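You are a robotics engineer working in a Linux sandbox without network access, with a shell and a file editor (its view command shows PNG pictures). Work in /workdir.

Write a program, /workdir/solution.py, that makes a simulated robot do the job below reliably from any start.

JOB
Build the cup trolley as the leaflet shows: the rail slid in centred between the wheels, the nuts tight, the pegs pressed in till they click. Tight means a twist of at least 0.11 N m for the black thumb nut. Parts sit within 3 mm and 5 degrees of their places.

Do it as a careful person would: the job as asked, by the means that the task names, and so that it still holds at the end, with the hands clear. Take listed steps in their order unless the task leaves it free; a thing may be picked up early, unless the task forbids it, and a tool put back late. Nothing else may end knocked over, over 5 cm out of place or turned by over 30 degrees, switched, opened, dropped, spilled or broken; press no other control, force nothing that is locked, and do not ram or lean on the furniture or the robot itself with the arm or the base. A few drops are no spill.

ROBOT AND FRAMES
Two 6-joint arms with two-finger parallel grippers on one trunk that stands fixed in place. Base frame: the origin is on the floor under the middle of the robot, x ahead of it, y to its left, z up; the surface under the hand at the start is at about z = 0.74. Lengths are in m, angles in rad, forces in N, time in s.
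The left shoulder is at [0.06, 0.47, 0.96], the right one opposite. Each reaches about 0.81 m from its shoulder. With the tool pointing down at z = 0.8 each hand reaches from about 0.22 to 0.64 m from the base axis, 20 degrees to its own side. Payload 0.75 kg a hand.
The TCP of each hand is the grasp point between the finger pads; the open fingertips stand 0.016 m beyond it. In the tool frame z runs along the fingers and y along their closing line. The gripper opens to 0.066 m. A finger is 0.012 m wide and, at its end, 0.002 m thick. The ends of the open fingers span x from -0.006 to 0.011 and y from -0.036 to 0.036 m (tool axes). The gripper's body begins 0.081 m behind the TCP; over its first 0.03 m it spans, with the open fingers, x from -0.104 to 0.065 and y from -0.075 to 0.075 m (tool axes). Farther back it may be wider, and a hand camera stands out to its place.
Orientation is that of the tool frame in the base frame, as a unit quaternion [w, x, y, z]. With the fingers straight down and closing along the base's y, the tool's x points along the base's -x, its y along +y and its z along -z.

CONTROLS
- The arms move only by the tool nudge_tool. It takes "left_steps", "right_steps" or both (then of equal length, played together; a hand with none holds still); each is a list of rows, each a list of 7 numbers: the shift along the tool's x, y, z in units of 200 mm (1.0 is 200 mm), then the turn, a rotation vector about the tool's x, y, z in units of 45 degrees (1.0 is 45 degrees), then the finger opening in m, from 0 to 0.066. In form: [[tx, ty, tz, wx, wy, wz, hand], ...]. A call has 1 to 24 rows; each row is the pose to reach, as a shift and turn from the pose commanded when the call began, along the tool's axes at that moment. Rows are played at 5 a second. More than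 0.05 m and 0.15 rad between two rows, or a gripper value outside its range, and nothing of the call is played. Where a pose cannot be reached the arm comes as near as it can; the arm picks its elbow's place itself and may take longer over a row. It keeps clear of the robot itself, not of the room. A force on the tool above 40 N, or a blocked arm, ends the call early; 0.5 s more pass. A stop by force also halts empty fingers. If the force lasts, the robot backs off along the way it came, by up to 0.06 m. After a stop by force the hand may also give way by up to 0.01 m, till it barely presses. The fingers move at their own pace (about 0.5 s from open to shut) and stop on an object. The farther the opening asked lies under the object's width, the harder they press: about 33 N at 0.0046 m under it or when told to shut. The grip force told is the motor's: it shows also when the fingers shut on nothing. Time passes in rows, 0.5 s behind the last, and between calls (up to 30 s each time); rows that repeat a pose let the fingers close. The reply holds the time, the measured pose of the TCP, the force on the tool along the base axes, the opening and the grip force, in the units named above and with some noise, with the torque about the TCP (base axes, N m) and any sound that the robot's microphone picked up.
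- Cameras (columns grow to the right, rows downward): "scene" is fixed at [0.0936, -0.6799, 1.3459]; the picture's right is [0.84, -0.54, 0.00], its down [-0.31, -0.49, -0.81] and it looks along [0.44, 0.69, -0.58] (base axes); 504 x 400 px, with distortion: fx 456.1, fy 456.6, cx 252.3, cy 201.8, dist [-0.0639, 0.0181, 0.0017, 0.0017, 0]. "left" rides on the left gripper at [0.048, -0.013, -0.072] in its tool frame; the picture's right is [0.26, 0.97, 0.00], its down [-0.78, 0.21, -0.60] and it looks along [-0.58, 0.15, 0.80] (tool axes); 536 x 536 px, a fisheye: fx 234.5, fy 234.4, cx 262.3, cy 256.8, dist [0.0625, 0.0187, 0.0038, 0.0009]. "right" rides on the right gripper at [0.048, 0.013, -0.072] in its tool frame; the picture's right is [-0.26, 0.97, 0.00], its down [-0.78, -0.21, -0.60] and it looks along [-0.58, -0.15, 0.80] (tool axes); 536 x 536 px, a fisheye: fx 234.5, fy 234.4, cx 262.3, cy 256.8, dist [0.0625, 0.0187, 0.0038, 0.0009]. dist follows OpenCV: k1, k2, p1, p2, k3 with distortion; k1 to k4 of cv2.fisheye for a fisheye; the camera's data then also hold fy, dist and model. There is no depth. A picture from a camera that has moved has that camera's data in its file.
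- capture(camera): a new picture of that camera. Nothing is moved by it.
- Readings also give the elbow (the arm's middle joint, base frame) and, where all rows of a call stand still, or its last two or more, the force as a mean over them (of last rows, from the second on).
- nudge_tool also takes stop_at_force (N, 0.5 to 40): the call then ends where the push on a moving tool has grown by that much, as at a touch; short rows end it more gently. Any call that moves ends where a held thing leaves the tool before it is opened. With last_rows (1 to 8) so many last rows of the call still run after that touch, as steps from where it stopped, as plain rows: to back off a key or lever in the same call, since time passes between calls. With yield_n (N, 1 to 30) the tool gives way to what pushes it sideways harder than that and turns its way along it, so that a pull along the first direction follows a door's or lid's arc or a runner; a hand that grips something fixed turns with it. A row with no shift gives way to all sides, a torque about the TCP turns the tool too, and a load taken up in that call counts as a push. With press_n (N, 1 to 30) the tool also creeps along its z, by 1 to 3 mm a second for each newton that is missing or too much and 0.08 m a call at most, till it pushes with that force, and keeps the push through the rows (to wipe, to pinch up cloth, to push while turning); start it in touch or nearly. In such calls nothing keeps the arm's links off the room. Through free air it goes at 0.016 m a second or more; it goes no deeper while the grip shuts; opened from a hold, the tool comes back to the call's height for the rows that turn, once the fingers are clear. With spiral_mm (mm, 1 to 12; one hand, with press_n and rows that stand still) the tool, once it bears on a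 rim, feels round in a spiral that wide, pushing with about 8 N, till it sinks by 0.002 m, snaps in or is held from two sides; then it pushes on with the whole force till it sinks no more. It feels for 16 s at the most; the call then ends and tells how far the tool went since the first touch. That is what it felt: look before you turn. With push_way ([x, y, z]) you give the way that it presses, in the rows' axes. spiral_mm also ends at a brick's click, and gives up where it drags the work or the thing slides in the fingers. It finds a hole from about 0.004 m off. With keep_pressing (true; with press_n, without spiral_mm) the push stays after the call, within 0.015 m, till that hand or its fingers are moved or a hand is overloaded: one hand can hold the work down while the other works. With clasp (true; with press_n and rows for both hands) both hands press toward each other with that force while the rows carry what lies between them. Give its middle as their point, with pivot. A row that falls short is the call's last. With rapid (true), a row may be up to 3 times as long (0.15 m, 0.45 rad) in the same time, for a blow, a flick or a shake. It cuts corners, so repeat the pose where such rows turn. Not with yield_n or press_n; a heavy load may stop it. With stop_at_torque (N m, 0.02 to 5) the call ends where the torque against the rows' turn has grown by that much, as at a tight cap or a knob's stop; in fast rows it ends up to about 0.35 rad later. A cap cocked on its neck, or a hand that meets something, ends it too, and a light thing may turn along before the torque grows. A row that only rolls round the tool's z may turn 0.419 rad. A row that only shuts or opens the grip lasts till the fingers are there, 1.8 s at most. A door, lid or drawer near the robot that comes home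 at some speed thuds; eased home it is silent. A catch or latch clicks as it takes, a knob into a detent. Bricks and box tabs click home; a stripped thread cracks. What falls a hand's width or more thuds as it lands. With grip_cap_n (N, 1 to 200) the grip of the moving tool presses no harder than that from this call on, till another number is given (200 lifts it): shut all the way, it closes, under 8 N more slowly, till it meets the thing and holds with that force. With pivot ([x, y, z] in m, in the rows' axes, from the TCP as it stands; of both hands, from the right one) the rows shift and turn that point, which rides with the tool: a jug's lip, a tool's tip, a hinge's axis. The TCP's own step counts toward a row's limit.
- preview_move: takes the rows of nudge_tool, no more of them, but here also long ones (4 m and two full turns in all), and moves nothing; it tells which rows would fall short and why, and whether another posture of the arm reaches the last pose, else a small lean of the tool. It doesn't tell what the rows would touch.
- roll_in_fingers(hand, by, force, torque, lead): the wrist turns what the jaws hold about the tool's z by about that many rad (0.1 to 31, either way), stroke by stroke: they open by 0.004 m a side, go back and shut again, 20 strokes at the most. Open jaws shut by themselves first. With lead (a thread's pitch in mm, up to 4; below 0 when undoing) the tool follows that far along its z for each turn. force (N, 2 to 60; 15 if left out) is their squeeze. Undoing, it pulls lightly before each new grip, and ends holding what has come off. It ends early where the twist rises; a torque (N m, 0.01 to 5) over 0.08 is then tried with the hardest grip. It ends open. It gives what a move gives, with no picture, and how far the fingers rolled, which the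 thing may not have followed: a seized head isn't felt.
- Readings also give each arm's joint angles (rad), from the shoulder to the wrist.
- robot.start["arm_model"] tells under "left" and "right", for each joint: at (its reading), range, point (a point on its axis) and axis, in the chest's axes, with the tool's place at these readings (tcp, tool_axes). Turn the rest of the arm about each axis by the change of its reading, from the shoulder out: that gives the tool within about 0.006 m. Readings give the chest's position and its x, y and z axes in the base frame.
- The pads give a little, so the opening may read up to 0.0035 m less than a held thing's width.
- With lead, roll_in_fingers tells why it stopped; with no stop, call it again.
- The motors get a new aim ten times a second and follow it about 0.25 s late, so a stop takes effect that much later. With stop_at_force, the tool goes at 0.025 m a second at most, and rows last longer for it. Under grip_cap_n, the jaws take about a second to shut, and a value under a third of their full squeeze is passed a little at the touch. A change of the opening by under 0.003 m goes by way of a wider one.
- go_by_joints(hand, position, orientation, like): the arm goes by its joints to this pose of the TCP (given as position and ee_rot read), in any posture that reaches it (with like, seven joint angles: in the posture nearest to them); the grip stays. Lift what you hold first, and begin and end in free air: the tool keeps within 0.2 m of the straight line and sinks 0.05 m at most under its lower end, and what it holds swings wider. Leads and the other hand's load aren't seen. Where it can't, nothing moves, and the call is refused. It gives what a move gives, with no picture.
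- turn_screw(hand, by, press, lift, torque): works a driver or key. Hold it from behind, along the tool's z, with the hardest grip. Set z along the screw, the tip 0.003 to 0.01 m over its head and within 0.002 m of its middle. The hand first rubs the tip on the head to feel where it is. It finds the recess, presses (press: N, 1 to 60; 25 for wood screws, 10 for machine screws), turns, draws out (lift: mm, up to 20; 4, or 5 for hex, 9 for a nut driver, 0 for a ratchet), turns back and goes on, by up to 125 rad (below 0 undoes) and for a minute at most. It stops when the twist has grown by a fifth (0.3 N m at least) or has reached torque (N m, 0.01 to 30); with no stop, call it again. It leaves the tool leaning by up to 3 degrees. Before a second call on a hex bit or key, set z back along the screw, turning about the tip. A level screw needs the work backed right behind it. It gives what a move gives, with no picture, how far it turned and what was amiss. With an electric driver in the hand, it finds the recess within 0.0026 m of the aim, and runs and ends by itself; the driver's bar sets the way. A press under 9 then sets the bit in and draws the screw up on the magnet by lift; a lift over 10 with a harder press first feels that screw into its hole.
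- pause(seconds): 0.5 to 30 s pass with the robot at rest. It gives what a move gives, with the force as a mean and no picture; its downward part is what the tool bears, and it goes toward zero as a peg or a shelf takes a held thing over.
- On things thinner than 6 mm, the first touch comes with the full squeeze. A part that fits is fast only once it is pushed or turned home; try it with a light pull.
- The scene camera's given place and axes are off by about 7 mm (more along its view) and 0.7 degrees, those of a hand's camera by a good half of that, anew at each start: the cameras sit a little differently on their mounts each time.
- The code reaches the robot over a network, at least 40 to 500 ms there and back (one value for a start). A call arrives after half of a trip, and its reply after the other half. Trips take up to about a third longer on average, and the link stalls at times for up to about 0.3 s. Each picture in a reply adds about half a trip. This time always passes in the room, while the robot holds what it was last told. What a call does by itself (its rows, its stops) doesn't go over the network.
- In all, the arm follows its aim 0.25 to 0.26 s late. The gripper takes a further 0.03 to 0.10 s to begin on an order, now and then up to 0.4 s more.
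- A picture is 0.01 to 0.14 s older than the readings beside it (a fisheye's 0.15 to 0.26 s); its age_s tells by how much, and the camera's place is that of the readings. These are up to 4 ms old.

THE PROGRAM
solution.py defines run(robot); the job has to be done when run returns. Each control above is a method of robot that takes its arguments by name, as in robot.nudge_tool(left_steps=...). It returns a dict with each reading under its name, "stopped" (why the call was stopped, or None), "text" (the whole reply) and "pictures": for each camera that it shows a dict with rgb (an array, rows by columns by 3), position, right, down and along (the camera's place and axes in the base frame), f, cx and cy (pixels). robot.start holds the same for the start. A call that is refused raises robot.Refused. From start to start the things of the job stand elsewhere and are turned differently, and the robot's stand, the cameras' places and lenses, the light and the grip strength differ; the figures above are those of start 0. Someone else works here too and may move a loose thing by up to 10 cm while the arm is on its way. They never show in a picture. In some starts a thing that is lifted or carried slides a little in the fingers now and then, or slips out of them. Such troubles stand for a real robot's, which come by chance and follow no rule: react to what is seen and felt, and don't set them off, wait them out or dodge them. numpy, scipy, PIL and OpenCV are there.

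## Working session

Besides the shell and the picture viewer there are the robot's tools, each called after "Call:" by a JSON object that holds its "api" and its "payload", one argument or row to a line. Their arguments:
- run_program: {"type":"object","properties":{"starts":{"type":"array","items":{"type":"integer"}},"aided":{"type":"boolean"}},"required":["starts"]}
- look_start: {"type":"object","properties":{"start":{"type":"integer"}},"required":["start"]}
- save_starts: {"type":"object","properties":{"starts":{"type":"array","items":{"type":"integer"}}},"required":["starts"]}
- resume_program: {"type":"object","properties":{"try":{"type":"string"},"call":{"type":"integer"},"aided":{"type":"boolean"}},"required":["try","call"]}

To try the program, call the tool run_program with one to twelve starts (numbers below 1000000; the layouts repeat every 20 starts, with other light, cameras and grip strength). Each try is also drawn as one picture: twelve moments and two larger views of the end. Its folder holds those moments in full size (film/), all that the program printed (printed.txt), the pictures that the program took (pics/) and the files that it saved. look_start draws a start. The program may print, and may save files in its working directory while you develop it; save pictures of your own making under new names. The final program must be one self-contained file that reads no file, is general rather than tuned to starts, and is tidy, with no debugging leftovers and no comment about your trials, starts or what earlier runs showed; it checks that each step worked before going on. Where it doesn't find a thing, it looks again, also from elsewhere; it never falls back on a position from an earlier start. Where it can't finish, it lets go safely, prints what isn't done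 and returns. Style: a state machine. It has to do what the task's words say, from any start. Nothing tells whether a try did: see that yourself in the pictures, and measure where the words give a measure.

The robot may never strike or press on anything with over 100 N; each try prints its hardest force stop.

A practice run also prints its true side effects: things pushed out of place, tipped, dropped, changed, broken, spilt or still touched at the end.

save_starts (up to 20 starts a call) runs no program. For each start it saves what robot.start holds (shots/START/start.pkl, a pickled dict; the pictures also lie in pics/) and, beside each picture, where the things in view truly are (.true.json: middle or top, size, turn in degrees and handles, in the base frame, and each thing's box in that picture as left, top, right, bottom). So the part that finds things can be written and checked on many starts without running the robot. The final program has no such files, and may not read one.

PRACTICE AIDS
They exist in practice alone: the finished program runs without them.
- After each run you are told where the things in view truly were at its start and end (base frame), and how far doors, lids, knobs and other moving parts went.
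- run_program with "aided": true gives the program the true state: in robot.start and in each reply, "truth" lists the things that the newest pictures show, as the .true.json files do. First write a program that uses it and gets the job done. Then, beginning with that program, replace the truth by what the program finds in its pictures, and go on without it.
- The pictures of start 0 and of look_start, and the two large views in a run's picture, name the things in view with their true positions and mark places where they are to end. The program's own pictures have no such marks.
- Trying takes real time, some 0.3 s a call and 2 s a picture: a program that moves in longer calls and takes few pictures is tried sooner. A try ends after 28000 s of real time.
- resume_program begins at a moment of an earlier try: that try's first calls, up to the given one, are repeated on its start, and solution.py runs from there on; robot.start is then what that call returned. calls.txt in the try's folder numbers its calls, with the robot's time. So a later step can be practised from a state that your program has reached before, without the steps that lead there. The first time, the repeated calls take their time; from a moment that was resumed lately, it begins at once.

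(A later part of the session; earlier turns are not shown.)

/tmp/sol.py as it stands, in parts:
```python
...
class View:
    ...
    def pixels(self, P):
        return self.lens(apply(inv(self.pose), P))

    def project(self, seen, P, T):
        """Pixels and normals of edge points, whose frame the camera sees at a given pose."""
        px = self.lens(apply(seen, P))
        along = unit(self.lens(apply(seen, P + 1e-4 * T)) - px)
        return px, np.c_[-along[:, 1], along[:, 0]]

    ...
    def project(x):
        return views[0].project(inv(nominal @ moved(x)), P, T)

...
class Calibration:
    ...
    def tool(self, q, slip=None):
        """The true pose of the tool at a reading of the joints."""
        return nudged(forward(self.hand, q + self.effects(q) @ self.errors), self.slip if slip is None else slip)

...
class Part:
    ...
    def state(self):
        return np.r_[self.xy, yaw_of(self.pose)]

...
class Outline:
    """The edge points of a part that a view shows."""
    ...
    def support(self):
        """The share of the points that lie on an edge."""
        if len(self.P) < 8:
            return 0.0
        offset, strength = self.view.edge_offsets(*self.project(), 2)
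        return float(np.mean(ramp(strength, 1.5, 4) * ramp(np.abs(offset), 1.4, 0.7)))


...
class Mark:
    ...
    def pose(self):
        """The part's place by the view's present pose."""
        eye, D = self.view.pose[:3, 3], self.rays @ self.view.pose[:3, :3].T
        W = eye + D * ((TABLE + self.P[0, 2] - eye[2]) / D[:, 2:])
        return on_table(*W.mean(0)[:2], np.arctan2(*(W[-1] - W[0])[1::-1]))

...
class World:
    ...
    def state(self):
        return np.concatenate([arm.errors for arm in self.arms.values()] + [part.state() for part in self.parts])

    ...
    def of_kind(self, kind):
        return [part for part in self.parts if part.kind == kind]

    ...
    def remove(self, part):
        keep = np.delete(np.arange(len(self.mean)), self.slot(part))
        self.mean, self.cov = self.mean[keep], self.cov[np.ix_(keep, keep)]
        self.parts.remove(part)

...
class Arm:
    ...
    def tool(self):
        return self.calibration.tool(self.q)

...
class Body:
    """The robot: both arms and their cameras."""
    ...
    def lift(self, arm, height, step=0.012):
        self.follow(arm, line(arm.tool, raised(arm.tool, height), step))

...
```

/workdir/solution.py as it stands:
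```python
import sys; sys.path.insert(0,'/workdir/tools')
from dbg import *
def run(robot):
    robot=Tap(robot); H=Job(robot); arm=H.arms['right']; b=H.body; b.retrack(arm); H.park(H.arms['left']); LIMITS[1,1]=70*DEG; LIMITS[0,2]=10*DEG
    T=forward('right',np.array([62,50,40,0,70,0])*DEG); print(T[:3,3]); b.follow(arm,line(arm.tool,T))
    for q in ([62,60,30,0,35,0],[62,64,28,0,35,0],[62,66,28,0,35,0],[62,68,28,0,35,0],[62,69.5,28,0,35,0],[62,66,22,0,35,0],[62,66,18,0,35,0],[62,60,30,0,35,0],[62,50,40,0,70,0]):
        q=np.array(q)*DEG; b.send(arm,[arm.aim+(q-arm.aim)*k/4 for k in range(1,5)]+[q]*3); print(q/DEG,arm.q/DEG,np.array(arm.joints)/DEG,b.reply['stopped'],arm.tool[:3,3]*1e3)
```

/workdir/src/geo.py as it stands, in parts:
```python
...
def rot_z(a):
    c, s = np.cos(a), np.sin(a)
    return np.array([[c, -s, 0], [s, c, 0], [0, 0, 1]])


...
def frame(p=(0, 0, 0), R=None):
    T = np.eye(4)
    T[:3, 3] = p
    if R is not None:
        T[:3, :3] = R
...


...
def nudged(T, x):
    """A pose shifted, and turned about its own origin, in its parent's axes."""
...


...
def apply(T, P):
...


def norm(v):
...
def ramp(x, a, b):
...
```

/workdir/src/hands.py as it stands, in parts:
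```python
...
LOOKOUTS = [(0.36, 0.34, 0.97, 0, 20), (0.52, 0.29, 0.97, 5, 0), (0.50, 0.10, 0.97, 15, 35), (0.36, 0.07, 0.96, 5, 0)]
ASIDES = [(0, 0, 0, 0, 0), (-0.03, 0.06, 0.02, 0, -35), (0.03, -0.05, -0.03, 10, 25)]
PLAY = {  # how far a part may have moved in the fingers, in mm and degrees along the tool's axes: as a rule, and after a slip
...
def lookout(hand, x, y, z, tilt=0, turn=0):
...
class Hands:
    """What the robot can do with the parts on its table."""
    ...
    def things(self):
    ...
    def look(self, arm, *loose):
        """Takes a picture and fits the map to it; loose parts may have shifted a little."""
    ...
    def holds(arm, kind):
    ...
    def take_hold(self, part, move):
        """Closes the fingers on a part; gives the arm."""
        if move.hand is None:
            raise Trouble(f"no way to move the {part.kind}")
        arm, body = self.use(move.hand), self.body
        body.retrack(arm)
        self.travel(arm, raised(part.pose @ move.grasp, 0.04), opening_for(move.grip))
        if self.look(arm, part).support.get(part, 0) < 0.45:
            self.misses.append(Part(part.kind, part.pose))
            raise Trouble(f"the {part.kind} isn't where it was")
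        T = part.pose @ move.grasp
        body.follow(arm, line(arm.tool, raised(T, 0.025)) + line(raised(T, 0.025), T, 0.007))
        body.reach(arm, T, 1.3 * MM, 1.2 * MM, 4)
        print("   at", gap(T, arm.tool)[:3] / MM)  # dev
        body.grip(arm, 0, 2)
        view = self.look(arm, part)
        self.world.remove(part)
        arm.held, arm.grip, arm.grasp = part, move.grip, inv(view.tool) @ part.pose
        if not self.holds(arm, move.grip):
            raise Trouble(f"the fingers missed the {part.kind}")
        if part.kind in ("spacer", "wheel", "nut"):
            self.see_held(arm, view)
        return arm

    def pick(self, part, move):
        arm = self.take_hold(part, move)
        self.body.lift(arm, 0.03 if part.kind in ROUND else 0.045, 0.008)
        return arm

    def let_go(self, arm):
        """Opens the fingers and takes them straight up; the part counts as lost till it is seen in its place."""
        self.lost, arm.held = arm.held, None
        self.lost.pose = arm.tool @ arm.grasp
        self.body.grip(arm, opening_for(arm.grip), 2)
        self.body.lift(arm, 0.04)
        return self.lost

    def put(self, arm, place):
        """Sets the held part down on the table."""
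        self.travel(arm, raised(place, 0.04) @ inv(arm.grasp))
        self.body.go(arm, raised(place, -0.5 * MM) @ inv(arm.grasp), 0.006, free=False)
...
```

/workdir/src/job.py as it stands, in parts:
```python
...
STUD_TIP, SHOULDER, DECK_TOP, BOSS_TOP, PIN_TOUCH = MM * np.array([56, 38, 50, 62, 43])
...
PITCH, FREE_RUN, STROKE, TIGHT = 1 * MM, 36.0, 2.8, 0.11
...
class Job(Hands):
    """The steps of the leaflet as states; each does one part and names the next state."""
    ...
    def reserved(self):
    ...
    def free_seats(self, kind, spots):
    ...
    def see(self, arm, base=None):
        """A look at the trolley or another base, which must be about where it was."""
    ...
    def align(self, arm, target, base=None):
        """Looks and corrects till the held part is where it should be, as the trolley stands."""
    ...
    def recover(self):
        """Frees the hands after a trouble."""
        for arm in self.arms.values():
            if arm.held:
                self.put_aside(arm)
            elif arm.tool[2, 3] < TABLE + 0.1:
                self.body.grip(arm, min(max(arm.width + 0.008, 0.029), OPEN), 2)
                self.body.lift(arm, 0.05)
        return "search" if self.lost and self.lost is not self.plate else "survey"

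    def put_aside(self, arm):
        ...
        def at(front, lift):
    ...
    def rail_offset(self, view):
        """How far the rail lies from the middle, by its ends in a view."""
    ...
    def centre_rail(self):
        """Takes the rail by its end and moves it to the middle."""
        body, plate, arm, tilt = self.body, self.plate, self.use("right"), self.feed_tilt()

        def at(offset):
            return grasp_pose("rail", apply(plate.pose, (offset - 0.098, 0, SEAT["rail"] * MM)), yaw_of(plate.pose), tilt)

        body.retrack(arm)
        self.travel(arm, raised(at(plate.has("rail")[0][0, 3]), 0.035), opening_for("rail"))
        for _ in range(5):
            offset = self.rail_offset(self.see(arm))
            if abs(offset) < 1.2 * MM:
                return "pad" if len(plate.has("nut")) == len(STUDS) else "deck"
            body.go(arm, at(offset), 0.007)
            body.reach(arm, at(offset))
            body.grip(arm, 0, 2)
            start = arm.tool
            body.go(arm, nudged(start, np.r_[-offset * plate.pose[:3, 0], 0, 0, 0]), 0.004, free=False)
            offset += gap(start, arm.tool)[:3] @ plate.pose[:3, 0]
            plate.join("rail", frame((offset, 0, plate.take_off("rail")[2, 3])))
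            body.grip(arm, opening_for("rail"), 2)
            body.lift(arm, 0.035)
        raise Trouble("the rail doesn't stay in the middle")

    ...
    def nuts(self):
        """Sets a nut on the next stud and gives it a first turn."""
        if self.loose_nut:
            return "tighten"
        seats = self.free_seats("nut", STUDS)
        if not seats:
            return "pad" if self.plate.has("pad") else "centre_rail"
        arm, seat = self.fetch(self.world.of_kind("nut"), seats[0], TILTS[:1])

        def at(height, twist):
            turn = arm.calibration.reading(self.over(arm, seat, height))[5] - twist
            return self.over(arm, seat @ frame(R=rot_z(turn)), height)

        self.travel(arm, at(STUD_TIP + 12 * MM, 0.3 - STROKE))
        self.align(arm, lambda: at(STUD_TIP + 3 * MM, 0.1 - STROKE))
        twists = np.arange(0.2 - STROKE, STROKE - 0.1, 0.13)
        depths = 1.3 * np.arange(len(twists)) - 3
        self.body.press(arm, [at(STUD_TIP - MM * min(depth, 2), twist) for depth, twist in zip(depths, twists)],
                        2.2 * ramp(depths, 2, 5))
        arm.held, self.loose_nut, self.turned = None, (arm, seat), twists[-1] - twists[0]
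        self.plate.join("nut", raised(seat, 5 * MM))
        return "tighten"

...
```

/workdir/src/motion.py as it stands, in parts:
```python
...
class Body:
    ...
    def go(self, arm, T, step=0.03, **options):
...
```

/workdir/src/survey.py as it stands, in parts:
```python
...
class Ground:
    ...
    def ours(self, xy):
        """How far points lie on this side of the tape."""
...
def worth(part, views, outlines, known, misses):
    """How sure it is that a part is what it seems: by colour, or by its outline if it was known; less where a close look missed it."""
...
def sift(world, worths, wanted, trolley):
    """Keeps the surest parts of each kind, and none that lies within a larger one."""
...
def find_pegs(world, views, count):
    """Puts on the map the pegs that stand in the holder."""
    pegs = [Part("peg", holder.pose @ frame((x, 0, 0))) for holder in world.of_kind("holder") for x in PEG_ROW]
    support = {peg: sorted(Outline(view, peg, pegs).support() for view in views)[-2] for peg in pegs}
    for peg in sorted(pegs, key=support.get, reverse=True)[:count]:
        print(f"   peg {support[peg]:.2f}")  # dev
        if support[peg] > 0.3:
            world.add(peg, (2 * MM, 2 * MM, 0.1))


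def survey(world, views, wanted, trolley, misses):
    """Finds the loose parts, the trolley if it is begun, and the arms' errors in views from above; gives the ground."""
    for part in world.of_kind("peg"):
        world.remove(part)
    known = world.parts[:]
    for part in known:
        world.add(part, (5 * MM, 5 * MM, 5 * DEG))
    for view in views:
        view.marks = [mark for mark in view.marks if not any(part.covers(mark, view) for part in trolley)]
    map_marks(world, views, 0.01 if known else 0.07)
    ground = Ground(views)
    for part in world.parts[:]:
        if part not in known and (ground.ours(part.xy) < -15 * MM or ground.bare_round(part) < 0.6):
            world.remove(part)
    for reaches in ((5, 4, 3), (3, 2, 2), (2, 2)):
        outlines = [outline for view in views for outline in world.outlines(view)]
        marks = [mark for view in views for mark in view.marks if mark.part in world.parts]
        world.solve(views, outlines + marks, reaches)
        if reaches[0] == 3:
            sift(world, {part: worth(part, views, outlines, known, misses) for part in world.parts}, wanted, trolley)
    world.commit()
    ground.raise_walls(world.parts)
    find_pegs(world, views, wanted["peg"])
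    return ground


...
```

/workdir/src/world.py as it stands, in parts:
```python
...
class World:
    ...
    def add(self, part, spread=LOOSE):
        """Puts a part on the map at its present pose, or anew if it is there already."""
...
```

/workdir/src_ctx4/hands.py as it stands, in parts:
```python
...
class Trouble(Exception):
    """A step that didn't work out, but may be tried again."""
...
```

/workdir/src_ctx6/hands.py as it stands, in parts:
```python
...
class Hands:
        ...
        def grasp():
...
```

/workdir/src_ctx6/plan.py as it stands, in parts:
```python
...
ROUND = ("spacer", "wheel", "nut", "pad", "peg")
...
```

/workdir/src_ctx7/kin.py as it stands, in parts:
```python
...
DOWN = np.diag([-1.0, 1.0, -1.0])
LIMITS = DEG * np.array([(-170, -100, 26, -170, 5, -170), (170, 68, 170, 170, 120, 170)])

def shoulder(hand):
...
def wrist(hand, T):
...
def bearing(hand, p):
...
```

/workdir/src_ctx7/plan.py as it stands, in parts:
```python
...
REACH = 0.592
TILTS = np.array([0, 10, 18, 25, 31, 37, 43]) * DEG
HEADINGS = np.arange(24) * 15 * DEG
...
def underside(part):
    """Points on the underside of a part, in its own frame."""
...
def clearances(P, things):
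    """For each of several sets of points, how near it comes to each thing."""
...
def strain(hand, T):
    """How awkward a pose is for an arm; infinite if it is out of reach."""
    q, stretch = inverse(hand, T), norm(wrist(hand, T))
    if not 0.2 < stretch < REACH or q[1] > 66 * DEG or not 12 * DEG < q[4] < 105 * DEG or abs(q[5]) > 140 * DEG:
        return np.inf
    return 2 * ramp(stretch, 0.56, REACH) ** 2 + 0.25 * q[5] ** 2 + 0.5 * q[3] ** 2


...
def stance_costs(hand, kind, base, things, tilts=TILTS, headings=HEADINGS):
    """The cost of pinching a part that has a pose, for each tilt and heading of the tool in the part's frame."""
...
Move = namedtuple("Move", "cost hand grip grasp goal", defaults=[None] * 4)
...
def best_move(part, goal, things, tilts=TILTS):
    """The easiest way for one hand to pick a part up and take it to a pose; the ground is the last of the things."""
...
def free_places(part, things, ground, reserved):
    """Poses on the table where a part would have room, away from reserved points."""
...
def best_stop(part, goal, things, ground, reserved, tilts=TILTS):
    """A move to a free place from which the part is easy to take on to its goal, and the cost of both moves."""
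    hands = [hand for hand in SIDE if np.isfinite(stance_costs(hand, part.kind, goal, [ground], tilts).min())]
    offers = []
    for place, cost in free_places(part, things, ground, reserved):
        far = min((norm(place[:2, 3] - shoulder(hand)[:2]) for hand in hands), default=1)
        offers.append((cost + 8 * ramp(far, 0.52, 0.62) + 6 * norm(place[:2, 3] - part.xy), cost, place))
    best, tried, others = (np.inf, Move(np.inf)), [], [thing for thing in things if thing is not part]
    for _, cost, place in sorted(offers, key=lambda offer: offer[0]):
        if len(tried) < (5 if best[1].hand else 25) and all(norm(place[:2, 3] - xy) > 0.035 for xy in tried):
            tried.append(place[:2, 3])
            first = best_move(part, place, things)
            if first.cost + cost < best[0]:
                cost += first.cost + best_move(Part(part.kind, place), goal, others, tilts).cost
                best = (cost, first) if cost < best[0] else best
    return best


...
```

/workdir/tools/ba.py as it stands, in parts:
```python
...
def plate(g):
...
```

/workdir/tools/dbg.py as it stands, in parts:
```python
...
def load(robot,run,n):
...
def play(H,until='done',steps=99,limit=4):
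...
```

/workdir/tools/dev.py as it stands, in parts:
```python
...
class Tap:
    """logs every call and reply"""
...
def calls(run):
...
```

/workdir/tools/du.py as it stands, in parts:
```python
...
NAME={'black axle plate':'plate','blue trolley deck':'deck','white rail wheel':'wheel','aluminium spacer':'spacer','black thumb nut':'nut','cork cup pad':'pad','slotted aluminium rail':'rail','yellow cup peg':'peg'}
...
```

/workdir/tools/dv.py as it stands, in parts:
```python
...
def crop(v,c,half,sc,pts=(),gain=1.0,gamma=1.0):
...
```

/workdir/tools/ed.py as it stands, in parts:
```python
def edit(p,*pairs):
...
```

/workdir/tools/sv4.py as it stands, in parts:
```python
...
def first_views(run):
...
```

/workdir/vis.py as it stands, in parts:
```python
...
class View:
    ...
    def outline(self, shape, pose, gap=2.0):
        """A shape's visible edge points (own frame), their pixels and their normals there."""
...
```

```bash
cd /workdir/tools; export PYTHONPATH=$PYTHONPATH:/workdir/tools; cat > /tmp/e5.py <<'E'
from ed import edit
edit('src/plan.py',
("TILTS = np.array([0, 10, 18, 25, 31, 37, 43]) * DEG","TILTS = np.array([0, 10, 18, 25, 31, 37, 43, 48]) * DEG"),
("q[1] > 66 * DEG or not 12 * DEG < q[4]","q[1] > 67 * DEG or not 10 * DEG < q[4]"),
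("    return 2 * ramp(stretch, 0.56, REACH) ** 2 + 0.25","    return 2 * ramp(stretch, 0.56, REACH) ** 2 + 3 * ramp(q[1], 64.5 * DEG, 67 * DEG) ** 2 + 0.25"),
(('''    hands = [hand for hand in SIDE if np.isfinite(stance_costs(hand, part.kind, goal''','''            tried.append'''),
'''    others, offers = [thing for thing in things if thing is not part], []
    giver = min(SIDE, key=lambda hand: min(stance_costs(hand, grip, part.pose @ frame(spot), others, TILTS, headings).min()
                                           for grip, spot, headings in holds(part)))
    takers = [hand for hand in SIDE if np.isfinite(stance_costs(hand, part.kind, goal, [ground], tilts).min())]
    for place, cost in free_places(part, things, ground, reserved):
        far = {hand: norm(place[:2, 3] - shoulder(hand)[:2]) for hand in SIDE}
        reach = 8 * ramp(min((far[hand] for hand in takers), default=1), 0.52, 0.62) + 12 * ramp(far[giver], 0.58, 0.72) ** 2
        offers.append((cost + reach + 6 * norm(place[:2, 3] - part.xy), cost, place))
    best, tried = (np.inf, Move(np.inf)), []
    for _, cost, place in sorted(offers, key=lambda offer: offer[0]):
        if len(tried) < (5 if best[0] < 20 else 25) and all(norm(place[:2, 3] - xy) > 0.035 for xy in tried):
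'''))
edit('src/kin.py',("(170, 68, 170, 170, 120, 170)","(170, 68.3, 170, 170, 120, 170)"),("(-170, -100, 26,","(-170, -100, 24,"))
edit('src/survey.py',
('''    support = {peg: sorted(Outline(view, peg, pegs).support() for view in views)[-2] for peg in pegs}
''','''    support = {peg: max(outline.support() * ramp(len(outline.P), 10, 35) for outline in (Outline(view, peg, pegs) for view in views))
               for peg in pegs}
'''),
("support[peg] > 0.3","support[peg] > 0.4"),
("ground.ours(part.xy) < -15 * MM or","ground.ours(part.xy) < -0.13 or"),
('''            sift(world, {part: worth(part, views, outlines, known, misses) for part in world.parts}, wanted, trolley)
''','''            worths = {part: worth(part, views, outlines, known, misses) for part in world.parts}
            sift(world, {part: worths[part] * (0.8 if ground.ours(part.xy) < -15 * MM else 1) for part in worths}, wanted, trolley)
'''))
edit('src/hands.py',
("(0.03, -0.05, -0.03, 10, 25)]","(0.01, -0.02, -0.04, 5, 18)]"),
('''        if self.look(arm, part).support.get(part, 0) < 0.45:
            self.misses''','''        view = self.look(arm, part)
        if view.support.get(part, 0) < 0.45 and len(Outline(view, part, self.world.parts).P) > 15:
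            self.misses'''),
('''        arm = self.take_hold(part, move)
        self.body.lift(arm, 0.03 if part.kind in ROUND else 0.045, 0.008)
        return arm
''','''        arm = self.take_hold(part, move)
        if part.kind == "deck":
            self.draw_near(arm)
        self.body.lift(arm, 0.03 if part.kind in ROUND else 0.045, 0.008)
        return arm

    def draw_near(self, arm):
        """Slides a heavy part over the table, by the clearest way, to where the arm can lift it."""
        xy, P = arm.held.xy, apply(arm.held.pose, underside(arm.held))
        excess = norm(xy - shoulder(arm.hand)[:2]) - 0.615
        if excess > 0.01:
            ways = [-excess / np.cos(a) * rot_z(bearing(arm.hand, xy) + a)[:, 0] for a in np.arange(-45, 46, 15) * DEG]
            way = max(ways, key=lambda d: min(clearances(np.array([P + d / 2, P + d]), self.things()).min(), 0.01) - 0.1 * norm(d))
            self.body.go(arm, nudged(arm.tool, np.r_[way + 2 * MM * UP, 0, 0, 0]), 0.008, free=False)
'''))
edit('src/job.py',
('''        return "search" if self.lost and self.lost is not self.plate else "survey"
''','''        if self.lost and self.lost is self.plate:
            if not self.plate.joined:
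                self.world.remove(self.plate)
            self.lost = None
        return "search" if self.lost else "survey"
'''),
('''        for _ in range(5):
            offset = self.rail_offset(self.see(arm))
            if abs(offset) < 1.2 * MM:''','''        for near_enough in MM * np.array([1.3, 1.3, 1.5, 1.8, 2, 2]):
            offset = self.rail_offset(self.see(arm))
            if abs(offset) < near_enough:'''),
('''            start = arm.tool
            body.go(arm, nudged(start, np.r_[-offset * plate.pose[:3, 0], 0, 0, 0]), 0.004, free=False)''',
'''            start, shift = arm.tool, -offset - np.sign(offset) * 0.7 * MM
            body.go(arm, nudged(start, np.r_[shift * plate.pose[:3, 0], 0, 0, 0]), 0.004, free=False)'''),
('''at(STUD_TIP + 3 * MM, 0.1 - STROKE))''','''at(STUD_TIP + 4 * MM, 0.1 - STROKE))'''),
('''depths = 1.3 * np.arange(len(twists)) - 3''','''depths = 1.3 * np.arange(len(twists)) - 3.5'''))
E
python3 /tmp/e5.py; cd ..; python3 - <<'E' | grep -v "^   peg"
import sys; sys.path.insert(0,'/workdir/tools')
from sv4 import *
for a in ASIDES: print([round(float(strain('left',lookout('left',*np.add(p,a)))),1) for p in LOOKOUTS],[round(float(norm(wrist('left',lookout('left',*np.add(p,a))))),2) for p in LOOKOUTS])
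H=load(None,'027_start35',564); nut=H.world.of_kind('nut')[0]; seat=H.free_seats('nut',STUDS)[0]; goal=H.plate.pose@seat; th=H.things()
r=best_stop(nut,goal,th,H.ground,H.reserved(),TILTS[:1]); print(r[0],r[1].cost,r[1].hand,r[1].goal[:2,3]*1e3)
H=load(None,'027_start34',131); th=H.things(); w=H.world.of_kind('wheel')[2]; goal=H.plate.pose@H.free_seats('wheel',STUDS)[0]
print(w.xy*1e3,best_move(w,goal,th)[:2]); r=best_stop(w,goal,th,H.ground,H.reserved()); print(r[0],r[1].cost,r[1].hand,r[1].goal[:2,3]*1e3,np.arccos(-r[1].grasp[2,2])/DEG)
for s in range(30,38):
    H,views,R=first_views(f'027_start{s}'); g=survey(H.world,views,COUNT,[],[]); T={}
    for c in calls(f'027_start{s}')[:20]:
        for t in (c[2].get('truth') or []) if isinstance(c[2],dict) else []: T[(NAME.get(t['name']),round(t['centre'][0],2),round(t['centre'][1],2))]=np.array(t['centre'][:2])
    bad=[(p.kind,(p.xy*1e3).round().tolist()) for p in H.world.parts if p.kind not in('peg','holder') and min([norm(c-p.xy) for k,c in T.items() if k[0]==p.kind],default=1)>0.008]
    print(s,len(H.world.parts),bad,sorted((round(p.worth,2),p.kind) for p in H.world.parts if p.kind!='peg')[:4])
E
```

```text
[0.0, 0.0, 0.4, 0.0] [0.39, 0.52, 0.57, 0.52]
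[0.0, 0.1, 0.0, 0.1] [0.36, 0.49, 0.51, 0.47]
[0.1, 0.0, 1.0, 0.0] [0.37, 0.51, 0.58, 0.51]
8.392778369936364 2.624815917244552 left [280. -60.]
[668.6 -80.8] (np.float64(17.363691614513453), 'right')
18.117334610971383 17.553179587281505 right [ 540. -360.] 48.0
30 20 [('spacer', [460.0, -454.0])] [(0.55, 'pad'), (0.56, 'rail'), (0.81, 'deck'), (0.81, 'holder')]
31 20 [] [(0.8, 'holder'), (0.83, 'deck'), (0.83, 'plate'), (0.85, 'rail')]
32 16 [] [(0.84, 'plate'), (0.87, 'deck'), (0.91, 'spacer'), (0.92, 'pad')]
33 20 [] [(0.53, 'spacer'), (0.6, 'rail'), (0.67, 'pad'), (0.77, 'holder')]
34 20 [] [(0.65, 'wheel'), (0.8, 'deck'), (0.81, 'holder'), (0.83, 'wheel')]
35 20 [] [(0.73, 'holder'), (0.76, 'plate'), (0.81, 'spacer'), (0.84, 'deck')]
36 20 [] [(0.55, 'holder'), (0.62, 'pad'), (0.84, 'plate'), (0.86, 'deck')]
37 20 [] [(0.61, 'rail'), (0.77, 'holder'), (0.77, 'wheel'), (0.83, 'deck')]
```

```bash
cd /workdir; cat > tools/dropper.py <<'E'
import sys; sys.path.insert(0,'/workdir/tools')
from dbg import *
import hands, job
def rig(H,kinds,seed,p=1.0):
    rng=np.random.default_rng(seed); done={}
    def due(arm):
        k=arm.held and arm.held.kind
        return k in kinds and H.state.startswith(k) and done.get((k,len(H.plate.has(k))),0)<1
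    def drop(arm):
        k=arm.held.kind; done[(k,len(H.plate.has(k)))]=1
        print('DROP',k,apply(inv(H.plate.pose),(arm.tool@arm.grasp)[:3,3])/MM); H.body.grip(arm,arm.width+0.008,3); H.body.grip(arm,0,2); H.history=[]
        raise Trouble('dropped')
    tr0=Hands.travel
    def travel(self,arm,T,opening=None):
        if not due(arm): return tr0(self,arm,T,opening)
        f0=Body.follow
        def follow(b,a,way,**kw):
            Body.follow=f0; d=np.array([norm(W[:2,3]-way[-1][:2,3]) for W in way]); want=rng.choice([0,0,0.015,0.03,0.06])
            if want: k=int(np.argmax(d<want)); W=way[k]; way=way[:k]+[nudged(W,np.r_[rng.normal(0,0.004,2),0,0,0,0])]
            f0(b,a,way)
            if not want and a.held.kind!='deck': H.align(a,lambda:T)
            drop(a)
        Body.follow=follow
        try: tr0(self,arm,T,opening)
        finally: Body.follow=f0
    Hands.travel=travel
    h0=job.hunt
    def hunt(views,part,others):
        pickle.dump(([(v.rgb.astype(np.uint8),v.pose,v.clear,v.focal,v.centre,v.dist) for v in views],part.kind,part.pose,[(o.kind,o.pose,o.joined) for o in others],H.body.robot.truth),open(f'hunt{H.body.robot.n}.pkl','wb'))
        s=h0(views,part,others); t=[t for t in H.body.robot.truth if NAME.get(t['name'])==part.kind]
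        print('   truth',[(apply(inv(H.plate.pose),t['centre'])/MM).round().tolist()+[t['tilt']] for t in t if norm(np.array(t['centre'][:2])-H.plate.xy)<0.2])
        cv2.imwrite(f'h_{H.body.robot.n}.png',np.hstack([crop(v,v.pixels(part.pose[:3,3]),110,1.8,[Outline(v,part).project()[0]],gamma=0.75) for v in views])); return s
    job.hunt=hunt
def run(robot):
    robot=Tap(robot); H=Job(robot); s=int(os.getcwd().split('start')[-1])
    play(H,'spacers',20,5)
    if s%2==0: rig(H,('spacer','wheel','rail'),s); play(H,'deck',70,5)
    else:
        rig(H,('deck','nut','pad'),s); H.state='deck'
        t0=Job.tighten
        def tighten(self):
            if not self.loose_nut: return 'nuts'
            arm=self.loose_nut[0]; self.body.grip(arm,0.029); self.body.lift(arm,0.04); self.loose_nut=None; self.troubles=[]; return 'nuts'
        Job.tighten=tighten; Job.centre_rail=lambda self:'pad' if len(self.plate.has('nut'))==4 else 'deck'
        sv=Job.survey
        def survey(self):
            r=sv(self); return 'deck' if r=='set_plate' else r
        Job.survey=survey
        play(H,'pegs',70,5)
E
echo "import sys; sys.path.insert(0,'/workdir/tools')
from dropper import run" > solution.py; python3 -c "import solution"
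```

```text
(no output)
```

Call:
{"api": "run_program", "payload": {
  "starts": [54,58,60,62,53,57,59],
  "aided": true
}}

```text
start 54: the program did not end by itself; ended at 706 s after 276 calls; force stops 0; side effects: none; picture: runs/030_start54/film.png
truly, at the start (base frame, m): black axle plate middle [0.477, -0.096, 0.768], turned -98.0 degrees; aluminium spacer middle [0.491, 0.031, 0.744], turned 118.0 degrees; white rail wheel middle [0.666, -0.081, 0.748], turned -69.0 degrees; aluminium spacer middle [0.599, -0.31, 0.744], turned 157.0 degrees; white rail wheel middle [0.504, -0.245, 0.748], turned -56.0 degrees; aluminium spacer middle [0.599, 0.051, 0.744], turned 39.0 degrees; white rail wheel middle [0.693, -0.287, 0.748], turned -89.0 degrees; aluminium spacer middle [0.616, -0.072, 0.744], turned -167.0 degrees; white rail wheel middle [0.615, -0.161, 0.748], turned -69.0 degrees; slotted aluminium rail middle [0.359, -0.229, 0.75], turned -98.0 degrees; blue trolley deck middle [0.617, 0.197, 0.752], turned -124.0 degrees; cork cup pad middle [0.418, 0.08, 0.748], turned -106.0 degrees; black thumb nut middle [0.424, 0.165, 0.747], turned 173.0 degrees; black thumb nut middle [0.455, 0.236, 0.747], turned -62.0 degrees; black thumb nut middle [0.556, 0.031, 0.747], turned 90.0 degrees; black thumb nut middle [0.366, -0.016, 0.747], turned 67.0 degrees
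truly, at the end (base frame, m): black axle plate middle [0.403, -0.012, 0.768], turned -70.0 degrees; aluminium spacer middle [0.491, 0.031, 0.744], turned 118.0 degrees; white rail wheel middle [0.666, -0.081, 0.748], turned -69.0 degrees; aluminium spacer middle [0.36, 0.032, 0.756], turned -154.0 degrees; white rail wheel middle [0.504, -0.245, 0.748], turned -56.0 degrees; aluminium spacer middle [0.599, 0.051, 0.744], turned 39.0 degrees; white rail wheel middle [0.693, -0.287, 0.748], turned -89.0 degrees; aluminium spacer middle [0.616, -0.072, 0.744], turned -167.0 degrees; white rail wheel middle [0.615, -0.161, 0.748], turned -69.0 degrees; slotted aluminium rail middle [0.359, -0.229, 0.75], turned -98.0 degrees; blue trolley deck middle [0.617, 0.197, 0.752], turned -124.0 degrees; cork cup pad middle [0.48, 0.119, 0.748], turned -105.0 degrees; black thumb nut middle [0.455, 0.236, 0.747], turned -62.0 degrees; black thumb nut middle [0.556, 0.031, 0.747], turned 90.0 degrees; black thumb nut middle [0.418, -0.32, 0.747], turned 37.0 degrees; yellow cup peg middle [0.379, 0.278, 0.774], turned -87.0 degrees
spacers [] cpu 27 wall 181

start 58: the program ran to its end; ended at 704 s after 334 calls; force stops 0; side effects: none; picture: runs/030_start58/film.png
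truly, at the start (base frame, m): black axle plate middle [0.325, -0.029, 0.768], turned -169.0 degrees; aluminium spacer middle [0.36, -0.371, 0.744], turned -88.0 degrees; white rail wheel middle [0.415, -0.155, 0.748], turned -106.0 degrees; aluminium spacer middle [0.522, -0.269, 0.744], turned 62.0 degrees; white rail wheel middle [0.463, -0.236, 0.748], turned -66.0 degrees; aluminium spacer middle [0.443, -0.295, 0.744], turned -126.0 degrees; white rail wheel middle [0.552, -0.325, 0.748], turned -94.0 degrees; aluminium spacer middle [0.456, -0.078, 0.744], turned -31.0 degrees; white rail wheel middle [0.479, -0.165, 0.748], turned -63.0 degrees; slotted aluminium rail middle [0.318, -0.21, 0.75], turned -116.0 degrees; blue trolley deck middle [0.518, 0.131, 0.752], turned -96.0 degrees; cork cup pad middle [0.54, -0.077, 0.748], turned 56.0 degrees; black thumb nut middle [0.321, 0.285, 0.747], turned -68.0 degrees; black thumb nut middle [0.395, 0.239, 0.747], turned -82.0 degrees; black thumb nut middle [0.317, 0.094, 0.747], turned -107.0 degrees; black thumb nut middle [0.479, 0.023, 0.747], turned -156.0 degrees
truly, at the end (base frame, m): black axle plate middle [0.304, 0.02, 0.768], turned 115.0 degrees; aluminium spacer middle [0.351, -0.02, 0.756], turned -51.0 degrees; white rail wheel middle [0.257, 0.059, 0.769], turned -59.0 degrees; aluminium spacer middle [0.304, -0.042, 0.756], turned 99.0 degrees; white rail wheel middle [0.304, 0.081, 0.769], turned -57.0 degrees; aluminium spacer middle [0.257, 0.059, 0.756], turned -81.0 degrees; white rail wheel middle [0.304, -0.042, 0.769], turned -35.0 degrees; aluminium spacer middle [0.304, 0.081, 0.756], turned -10.0 degrees; white rail wheel middle [0.351, -0.02, 0.769], turned -112.0 degrees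; slotted aluminium rail middle [0.304, 0.02, 0.768], turned -65.0 degrees; blue trolley deck middle [0.518, 0.131, 0.752], turned -96.0 degrees; cork cup pad middle [0.54, -0.077, 0.748], turned 56.0 degrees; black thumb nut middle [0.321, 0.285, 0.747], turned -68.0 degrees; black thumb nut middle [0.395, 0.239, 0.747], turned -82.0 degrees; black thumb nut middle [0.397, 0.103, 0.747], turned -92.0 degrees; black thumb nut middle [0.479, 0.023, 0.747], turned -156.0 degrees
spacers [] cpu 43 wall 233
deck ['rail'] cpu 129 wall 1193

start 60: the program ran to its end; ended at 714 s after 326 calls; force stops 0; side effects: none; picture: runs/030_start60/film.png
truly, at the start (base frame, m): black axle plate middle [0.455, 0.02, 0.768], turned -63.0 degrees; aluminium spacer middle [0.573, -0.302, 0.744], turned 63.0 degrees; white rail wheel middle [0.477, -0.13, 0.748], turned -95.0 degrees; aluminium spacer middle [0.345, -0.047, 0.744], turned -141.0 degrees; white rail wheel middle [0.624, -0.092, 0.748], turned -89.0 degrees; aluminium spacer middle [0.31, -0.085, 0.744], turned -102.0 degrees; white rail wheel middle [0.592, -0.217, 0.748], turned -59.0 degrees; aluminium spacer middle [0.536, -0.094, 0.744], turned -109.0 degrees; white rail wheel middle [0.504, -0.19, 0.748], turned -113.0 degrees; slotted aluminium rail middle [0.328, -0.228, 0.75], turned -78.0 degrees; blue trolley deck middle [0.58, 0.231, 0.752], turned -102.0 degrees; black thumb nut middle [0.435, 0.347, 0.747], turned -118.0 degrees; black thumb nut middle [0.441, 0.263, 0.747], turned 164.0 degrees; black thumb nut middle [0.474, 0.184, 0.747], turned -32.0 degrees; black thumb nut middle [0.354, 0.077, 0.747], turned -83.0 degrees; yellow cup peg middle [0.364, 0.257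, 0.774], turned -70.0 degrees
truly, at the end (base frame, m): black axle plate middle [0.338, 0.052, 0.768], turned -89.0 degrees; white rail wheel middle [0.312, -0.005, 0.769], turned 119.0 degrees; white rail wheel middle [0.364, -0.004, 0.769], turned -146.0 degrees; aluminium spacer middle [0.311, 0.107, 0.756], turned -72.0 degrees; white rail wheel middle [0.311, 0.107, 0.769], turned 19.0 degrees; aluminium spacer middle [0.363, 0.108, 0.756], turned -99.0 degrees; white rail wheel middle [0.363, 0.108, 0.769], turned -99.0 degrees; slotted aluminium rail middle [0.338, 0.052, 0.768], turned -89.0 degrees; blue trolley deck middle [0.58, 0.231, 0.752], turned -102.0 degrees; cork cup pad middle [0.581, 0.055, 0.748], turned 52.0 degrees; black thumb nut middle [0.435, 0.347, 0.747], turned -118.0 degrees; black thumb nut middle [0.441, 0.263, 0.747], turned 164.0 degrees; black thumb nut middle [0.474, 0.184, 0.747], turned -32.0 degrees; black thumb nut middle [0.297, 0.28, 0.747], turned -69.0 degrees; yellow cup peg middle [0.364, 0.257, 0.774], turned -70.0 degrees; yellow cup peg middle [0.375, 0.227, 0.774], turned -70.0 degrees
spacers [] cpu 27 wall 197
deck ['rail'] cpu 105 wall 1198

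start 62: the program ran to its end; ended at 926 s after 366 calls; force stops 0; side effects: cc spacer0 is still touched; picture: runs/030_start62/film.png
truly, at the start (base frame, m): black axle plate middle [0.512, -0.041, 0.768], turned -88.0 degrees; aluminium spacer middle [0.412, -0.061, 0.744], turned -152.0 degrees; white rail wheel middle [0.608, -0.068, 0.748], turned -85.0 degrees; aluminium spacer middle [0.519, -0.298, 0.744], turned 60.0 degrees; white rail wheel middle [0.623, -0.129, 0.748], turned -70.0 degrees; aluminium spacer middle [0.386, -0.1, 0.744], turned -79.0 degrees; white rail wheel middle [0.535, -0.229, 0.748], turned -57.0 degrees; white rail wheel middle [0.61, -0.224, 0.748], turned -67.0 degrees; slotted aluminium rail middle [0.365, -0.273, 0.75], turned -60.0 degrees; blue trolley deck middle [0.564, 0.224, 0.752], turned 64.0 degrees; cork cup pad middle [0.364, 0.303, 0.748], turned -83.0 degrees; black thumb nut middle [0.432, 0.249, 0.747], turned -103.0 degrees; black thumb nut middle [0.375, 0.095, 0.747], turned -66.0 degrees; black thumb nut middle [0.449, 0.163, 0.747], turned -71.0 degrees; black thumb nut middle [0.452, 0.07, 0.747], turned -70.0 degrees; yellow cup peg middle [0.378, 0.222, 0.774], turned -94.0 degrees
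truly, at the end (base frame, m): black axle plate middle [0.348, -0.021, 0.768], turned -81.0 degrees; aluminium spacer middle [0.092, -0.04, 0.148], turned -115.0 degrees; white rail wheel middle [0.608, -0.068, 0.748], turned -85.0 degrees; aluminium spacer middle [0.365, 0.038, 0.756], turned 112.0 degrees; white rail wheel middle [0.623, -0.129, 0.748], turned -70.0 degrees; aluminium spacer middle [0.314, 0.03, 0.756], turned -53.0 degrees; white rail wheel middle [0.535, -0.229, 0.748], turned -57.0 degrees; aluminium spacer middle [0.332, -0.08, 0.756], turned -172.0 degrees; white rail wheel middle [0.61, -0.224, 0.748], turned -67.0 degrees; slotted aluminium rail middle [0.365, -0.273, 0.75], turned -60.0 degrees; blue trolley deck middle [0.564, 0.224, 0.752], turned 64.0 degrees; cork cup pad middle [0.364, 0.303, 0.748], turned -83.0 degrees; black thumb nut middle [0.432, 0.249, 0.747], turned -103.0 degrees; black thumb nut middle [0.375, 0.095, 0.747], turned -66.0 degrees; black thumb nut middle [0.449, 0.163, 0.747], turned -71.0 degrees; chrome chamber top middle [0.357, 0.465, 0.747], turned -90.0 degrees
spacers [] cpu 31 wall 201
recover ['spacers', 'spacers', 'spacers', 'spacers', 'spacers', 'spacers'] cpu 240 wall 1541

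start 53: the program ran to its end; ended at 303 s after 110 calls; force stops 0; side effects: none; picture: runs/030_start53/film.png
truly, at the start (base frame, m): black axle plate middle [0.483, -0.122, 0.768], turned -91.0 degrees; aluminium spacer middle [0.409, -0.238, 0.744], turned 144.0 degrees; white rail wheel middle [0.596, -0.184, 0.748], turned -113.0 degrees; aluminium spacer middle [0.283, -0.19, 0.744], turned -143.0 degrees; white rail wheel middle [0.53, -0.262, 0.748], turned -105.0 degrees; aluminium spacer middle [0.345, -0.449, 0.744], turned 90.0 degrees; white rail wheel middle [0.484, -0.404, 0.748], turned -60.0 degrees; aluminium spacer middle [0.415, -0.313, 0.744], turned -137.0 degrees; white rail wheel middle [0.507, -0.32, 0.748], turned -81.0 degrees; slotted aluminium rail middle [0.355, -0.298, 0.75], turned -88.0 degrees; blue trolley deck middle [0.567, 0.159, 0.752], turned 14.0 degrees; cork cup pad middle [0.336, 0.244, 0.748], turned -69.0 degrees; black thumb nut middle [0.358, 0.114, 0.747], turned -81.0 degrees; black thumb nut middle [0.546, -0.007, 0.747], turned -83.0 degrees; black thumb nut middle [0.441, 0.057, 0.747], turned -80.0 degrees; black thumb nut middle [0.378, -0.122, 0.747], turned -65.0 degrees
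truly, at the end (base frame, m): black axle plate middle [0.483, -0.122, 0.768], turned -91.0 degrees; aluminium spacer middle [0.409, -0.238, 0.744], turned 144.0 degrees; white rail wheel middle [0.596, -0.184, 0.748], turned -113.0 degrees; aluminium spacer middle [0.283, -0.19, 0.744], turned -143.0 degrees; white rail wheel middle [0.53, -0.262, 0.748], turned -105.0 degrees; aluminium spacer middle [0.345, -0.449, 0.744], turned 90.0 degrees; white rail wheel middle [0.484, -0.404, 0.748], turned -60.0 degrees; aluminium spacer middle [0.415, -0.313, 0.744], turned -137.0 degrees; white rail wheel middle [0.507, -0.32, 0.748], turned -81.0 degrees; slotted aluminium rail middle [0.355, -0.298, 0.75], turned -88.0 degrees; blue trolley deck middle [0.567, 0.159, 0.752], turned 14.0 degrees; cork cup pad middle [0.336, 0.244, 0.748], turned -69.0 degrees; black thumb nut middle [0.358, 0.114, 0.747], turned -81.0 degrees; black thumb nut middle [0.546, -0.007, 0.747], turned -83.0 degrees; black thumb nut middle [0.441, 0.057, 0.747], turned -80.0 degrees; black thumb nut middle [0.378, -0.122, 0.747], turned -65.0 degrees
recover ['survey', 'survey', 'survey', 'survey', 'survey', 'survey'] cpu 124 wall 499
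deck ['survey', 'survey', 'survey', 'survey', 'survey', 'survey'] cpu 0 wall 0

start 57: the program ran to its end; ended at 640 s after 271 calls; force stops 0; side effects: none; picture: runs/030_start57/film.png
truly, at the start (base frame, m): black axle plate middle [0.438, -0.264, 0.768], turned -93.0 degrees; aluminium spacer middle [0.41, -0.38, 0.744], turned 55.0 degrees; white rail wheel middle [0.568, -0.143, 0.748], turned -124.0 degrees; aluminium spacer middle [0.422, -0.127, 0.744], turned -145.0 degrees; white rail wheel middle [0.482, -0.138, 0.748], turned -92.0 degrees; aluminium spacer middle [0.516, -0.303, 0.744], turned -151.0 degrees; white rail wheel middle [0.623, -0.345, 0.748], turned -104.0 degrees; aluminium spacer middle [0.502, -0.405, 0.744], turned 159.0 degrees; white rail wheel middle [0.53, -0.242, 0.748], turned -93.0 degrees; slotted aluminium rail middle [0.31, -0.312, 0.75], turned -83.0 degrees; blue trolley deck middle [0.563, 0.035, 0.752], turned -124.0 degrees; cork cup pad middle [0.355, -0.068, 0.748], turned 171.0 degrees; black thumb nut middle [0.439, 0.248, 0.747], turned -112.0 degrees; black thumb nut middle [0.445, 0.163, 0.747], turned -20.0 degrees; black thumb nut middle [0.425, 0.085, 0.747], turned -94.0 degrees; black thumb nut middle [0.422, -0.01, 0.747], turned -80.0 degrees
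truly, at the end (base frame, m): black axle plate middle [0.341, -0.084, 0.768], turned -70.0 degrees; aluminium spacer middle [0.41, -0.38, 0.744], turned 55.0 degrees; white rail wheel middle [0.568, -0.143, 0.748], turned -124.0 degrees; aluminium spacer middle [0.558, -0.362, 0.744], turned 165.0 degrees; white rail wheel middle [0.58, -0.303, 0.748], turned -123.0 degrees; white rail wheel middle [0.623, -0.345, 0.748], turned -104.0 degrees; slotted aluminium rail middle [0.31, -0.312, 0.75], turned -83.0 degrees; blue trolley deck middle [0.342, -0.084, 0.79], turned -70.0 degrees; cork cup pad middle [0.465, -0.044, 0.748], turned -176.0 degrees; black thumb nut middle [0.364, 0.027, 0.761], turned -25.0 degrees; black thumb nut middle [0.298, -0.04, 0.802], turned -57.0 degrees; black thumb nut middle [0.425, 0.085, 0.747], turned -94.0 degrees; black thumb nut middle [0.422, -0.01, 0.747], turned -80.0 degrees; small wooden peg block middle [0.339, 0.066, 0.747], turned -68.0 degrees; cracked chamber middle [0.352, 0.505, 0.764], turned -90.0 degrees; chrome chamber top middle [0.357, 0.415, 0.747], turned -90.0 degrees
spacers ['clear', 'clear'] cpu 88 wall 444
recover ['nuts', 'nuts', 'nuts', 'nuts', 'nuts', 'nuts'] cpu 135 wall 921

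start 59: the program ran to its end; ended at 951 s after 354 calls; force stops 0; side effects: none; picture: runs/030_start59/film.png
truly, at the start (base frame, m): black axle plate middle [0.514, -0.02, 0.768], turned -131.0 degrees; aluminium spacer middle [0.383, -0.004, 0.744], turned 16.0 degrees; white rail wheel middle [0.45, -0.165, 0.748], turned -74.0 degrees; aluminium spacer middle [0.237, 0.028, 0.744], turned 14.0 degrees; white rail wheel middle [0.407, -0.228, 0.748], turned 104.0 degrees; aluminium spacer middle [0.348, -0.097, 0.744], turned -56.0 degrees; white rail wheel middle [0.544, -0.265, 0.748], turned -61.0 degrees; aluminium spacer middle [0.578, -0.161, 0.744], turned 91.0 degrees; white rail wheel middle [0.52, -0.177, 0.748], turned -83.0 degrees; slotted aluminium rail middle [0.303, -0.223, 0.75], turned 89.0 degrees; blue trolley deck middle [0.504, 0.198, 0.752], turned 93.0 degrees; cork cup pad middle [0.269, -0.057, 0.748], turned 149.0 degrees; black thumb nut middle [0.286, 0.124, 0.747], turned -72.0 degrees; black thumb nut middle [0.353, 0.106, 0.747], turned -52.0 degrees; black thumb nut middle [0.286, 0.08, 0.747], turned -123.0 degrees; black thumb nut middle [0.338, -0.033, 0.747], turned -68.0 degrees
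truly, at the end (base frame, m): black axle plate middle [0.363, 0.058, 0.768], turned -101.0 degrees; aluminium spacer middle [0.28, 0.261, 0.744], turned 31.0 degrees; white rail wheel middle [0.45, -0.165, 0.748], turned -74.0 degrees; aluminium spacer middle [0.237, 0.028, 0.744], turned 14.0 degrees; white rail wheel middle [0.407, -0.228, 0.748], turned 104.0 degrees; aluminium spacer middle [0.348, -0.097, 0.744], turned -56.0 degrees; white rail wheel middle [0.544, -0.265, 0.748], turned -61.0 degrees; aluminium spacer middle [0.578, -0.161, 0.744], turned 91.0 degrees; white rail wheel middle [0.52, -0.177, 0.748], turned -83.0 degrees; slotted aluminium rail middle [0.303, -0.223, 0.75], turned 89.0 degrees; blue trolley deck middle [0.416, 0.005, 0.778], turned 83.0 degrees; cork cup pad middle [0.269, -0.057, 0.748], turned 149.0 degrees; black thumb nut middle [0.286, 0.124, 0.747], turned -72.0 degrees; black thumb nut middle [0.26, 0.2, 0.747], turned -52.0 degrees; black thumb nut middle [0.286, 0.08, 0.747], turned -123.0 degrees; black thumb nut middle [0.26, 0.161, 0.747], turned -68.0 degrees
spacers [] cpu 39 wall 219
recover ['deck', 'survey', 'survey', 'survey', 'survey', 'survey'] cpu 306 wall 1430
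```

```bash
cd /workdir; ls; wc -l src/*.py; cat solution.py; ls runs | tail -20
```

```text
__pycache__
det.py
hand.py
lib.py
mem.log
pics
runs
shots
solution.py
src
src_ctx4
src_ctx6
src_ctx7
start0
tools
v
vis.py
   140 src/cam.py
   127 src/det.py
   234 src/geo.py
   212 src/hands.py
   586 src/job.py
    81 src/kin.py
    27 src/kit.py
   202 src/motion.py
   246 src/plan.py
   201 src/survey.py
   225 src/world.py
  2281 total
import sys; sys.path.insert(0,'/workdir/tools')
from dropper import run
026_start45
026_start46
026_start47
027_start30
027_start31
027_start32
027_start33
027_start34
027_start35
027_start36
027_start37
028_start30
029_start30
030_start53
030_start54
030_start57
030_start58
030_start59
030_start60
030_start62
```

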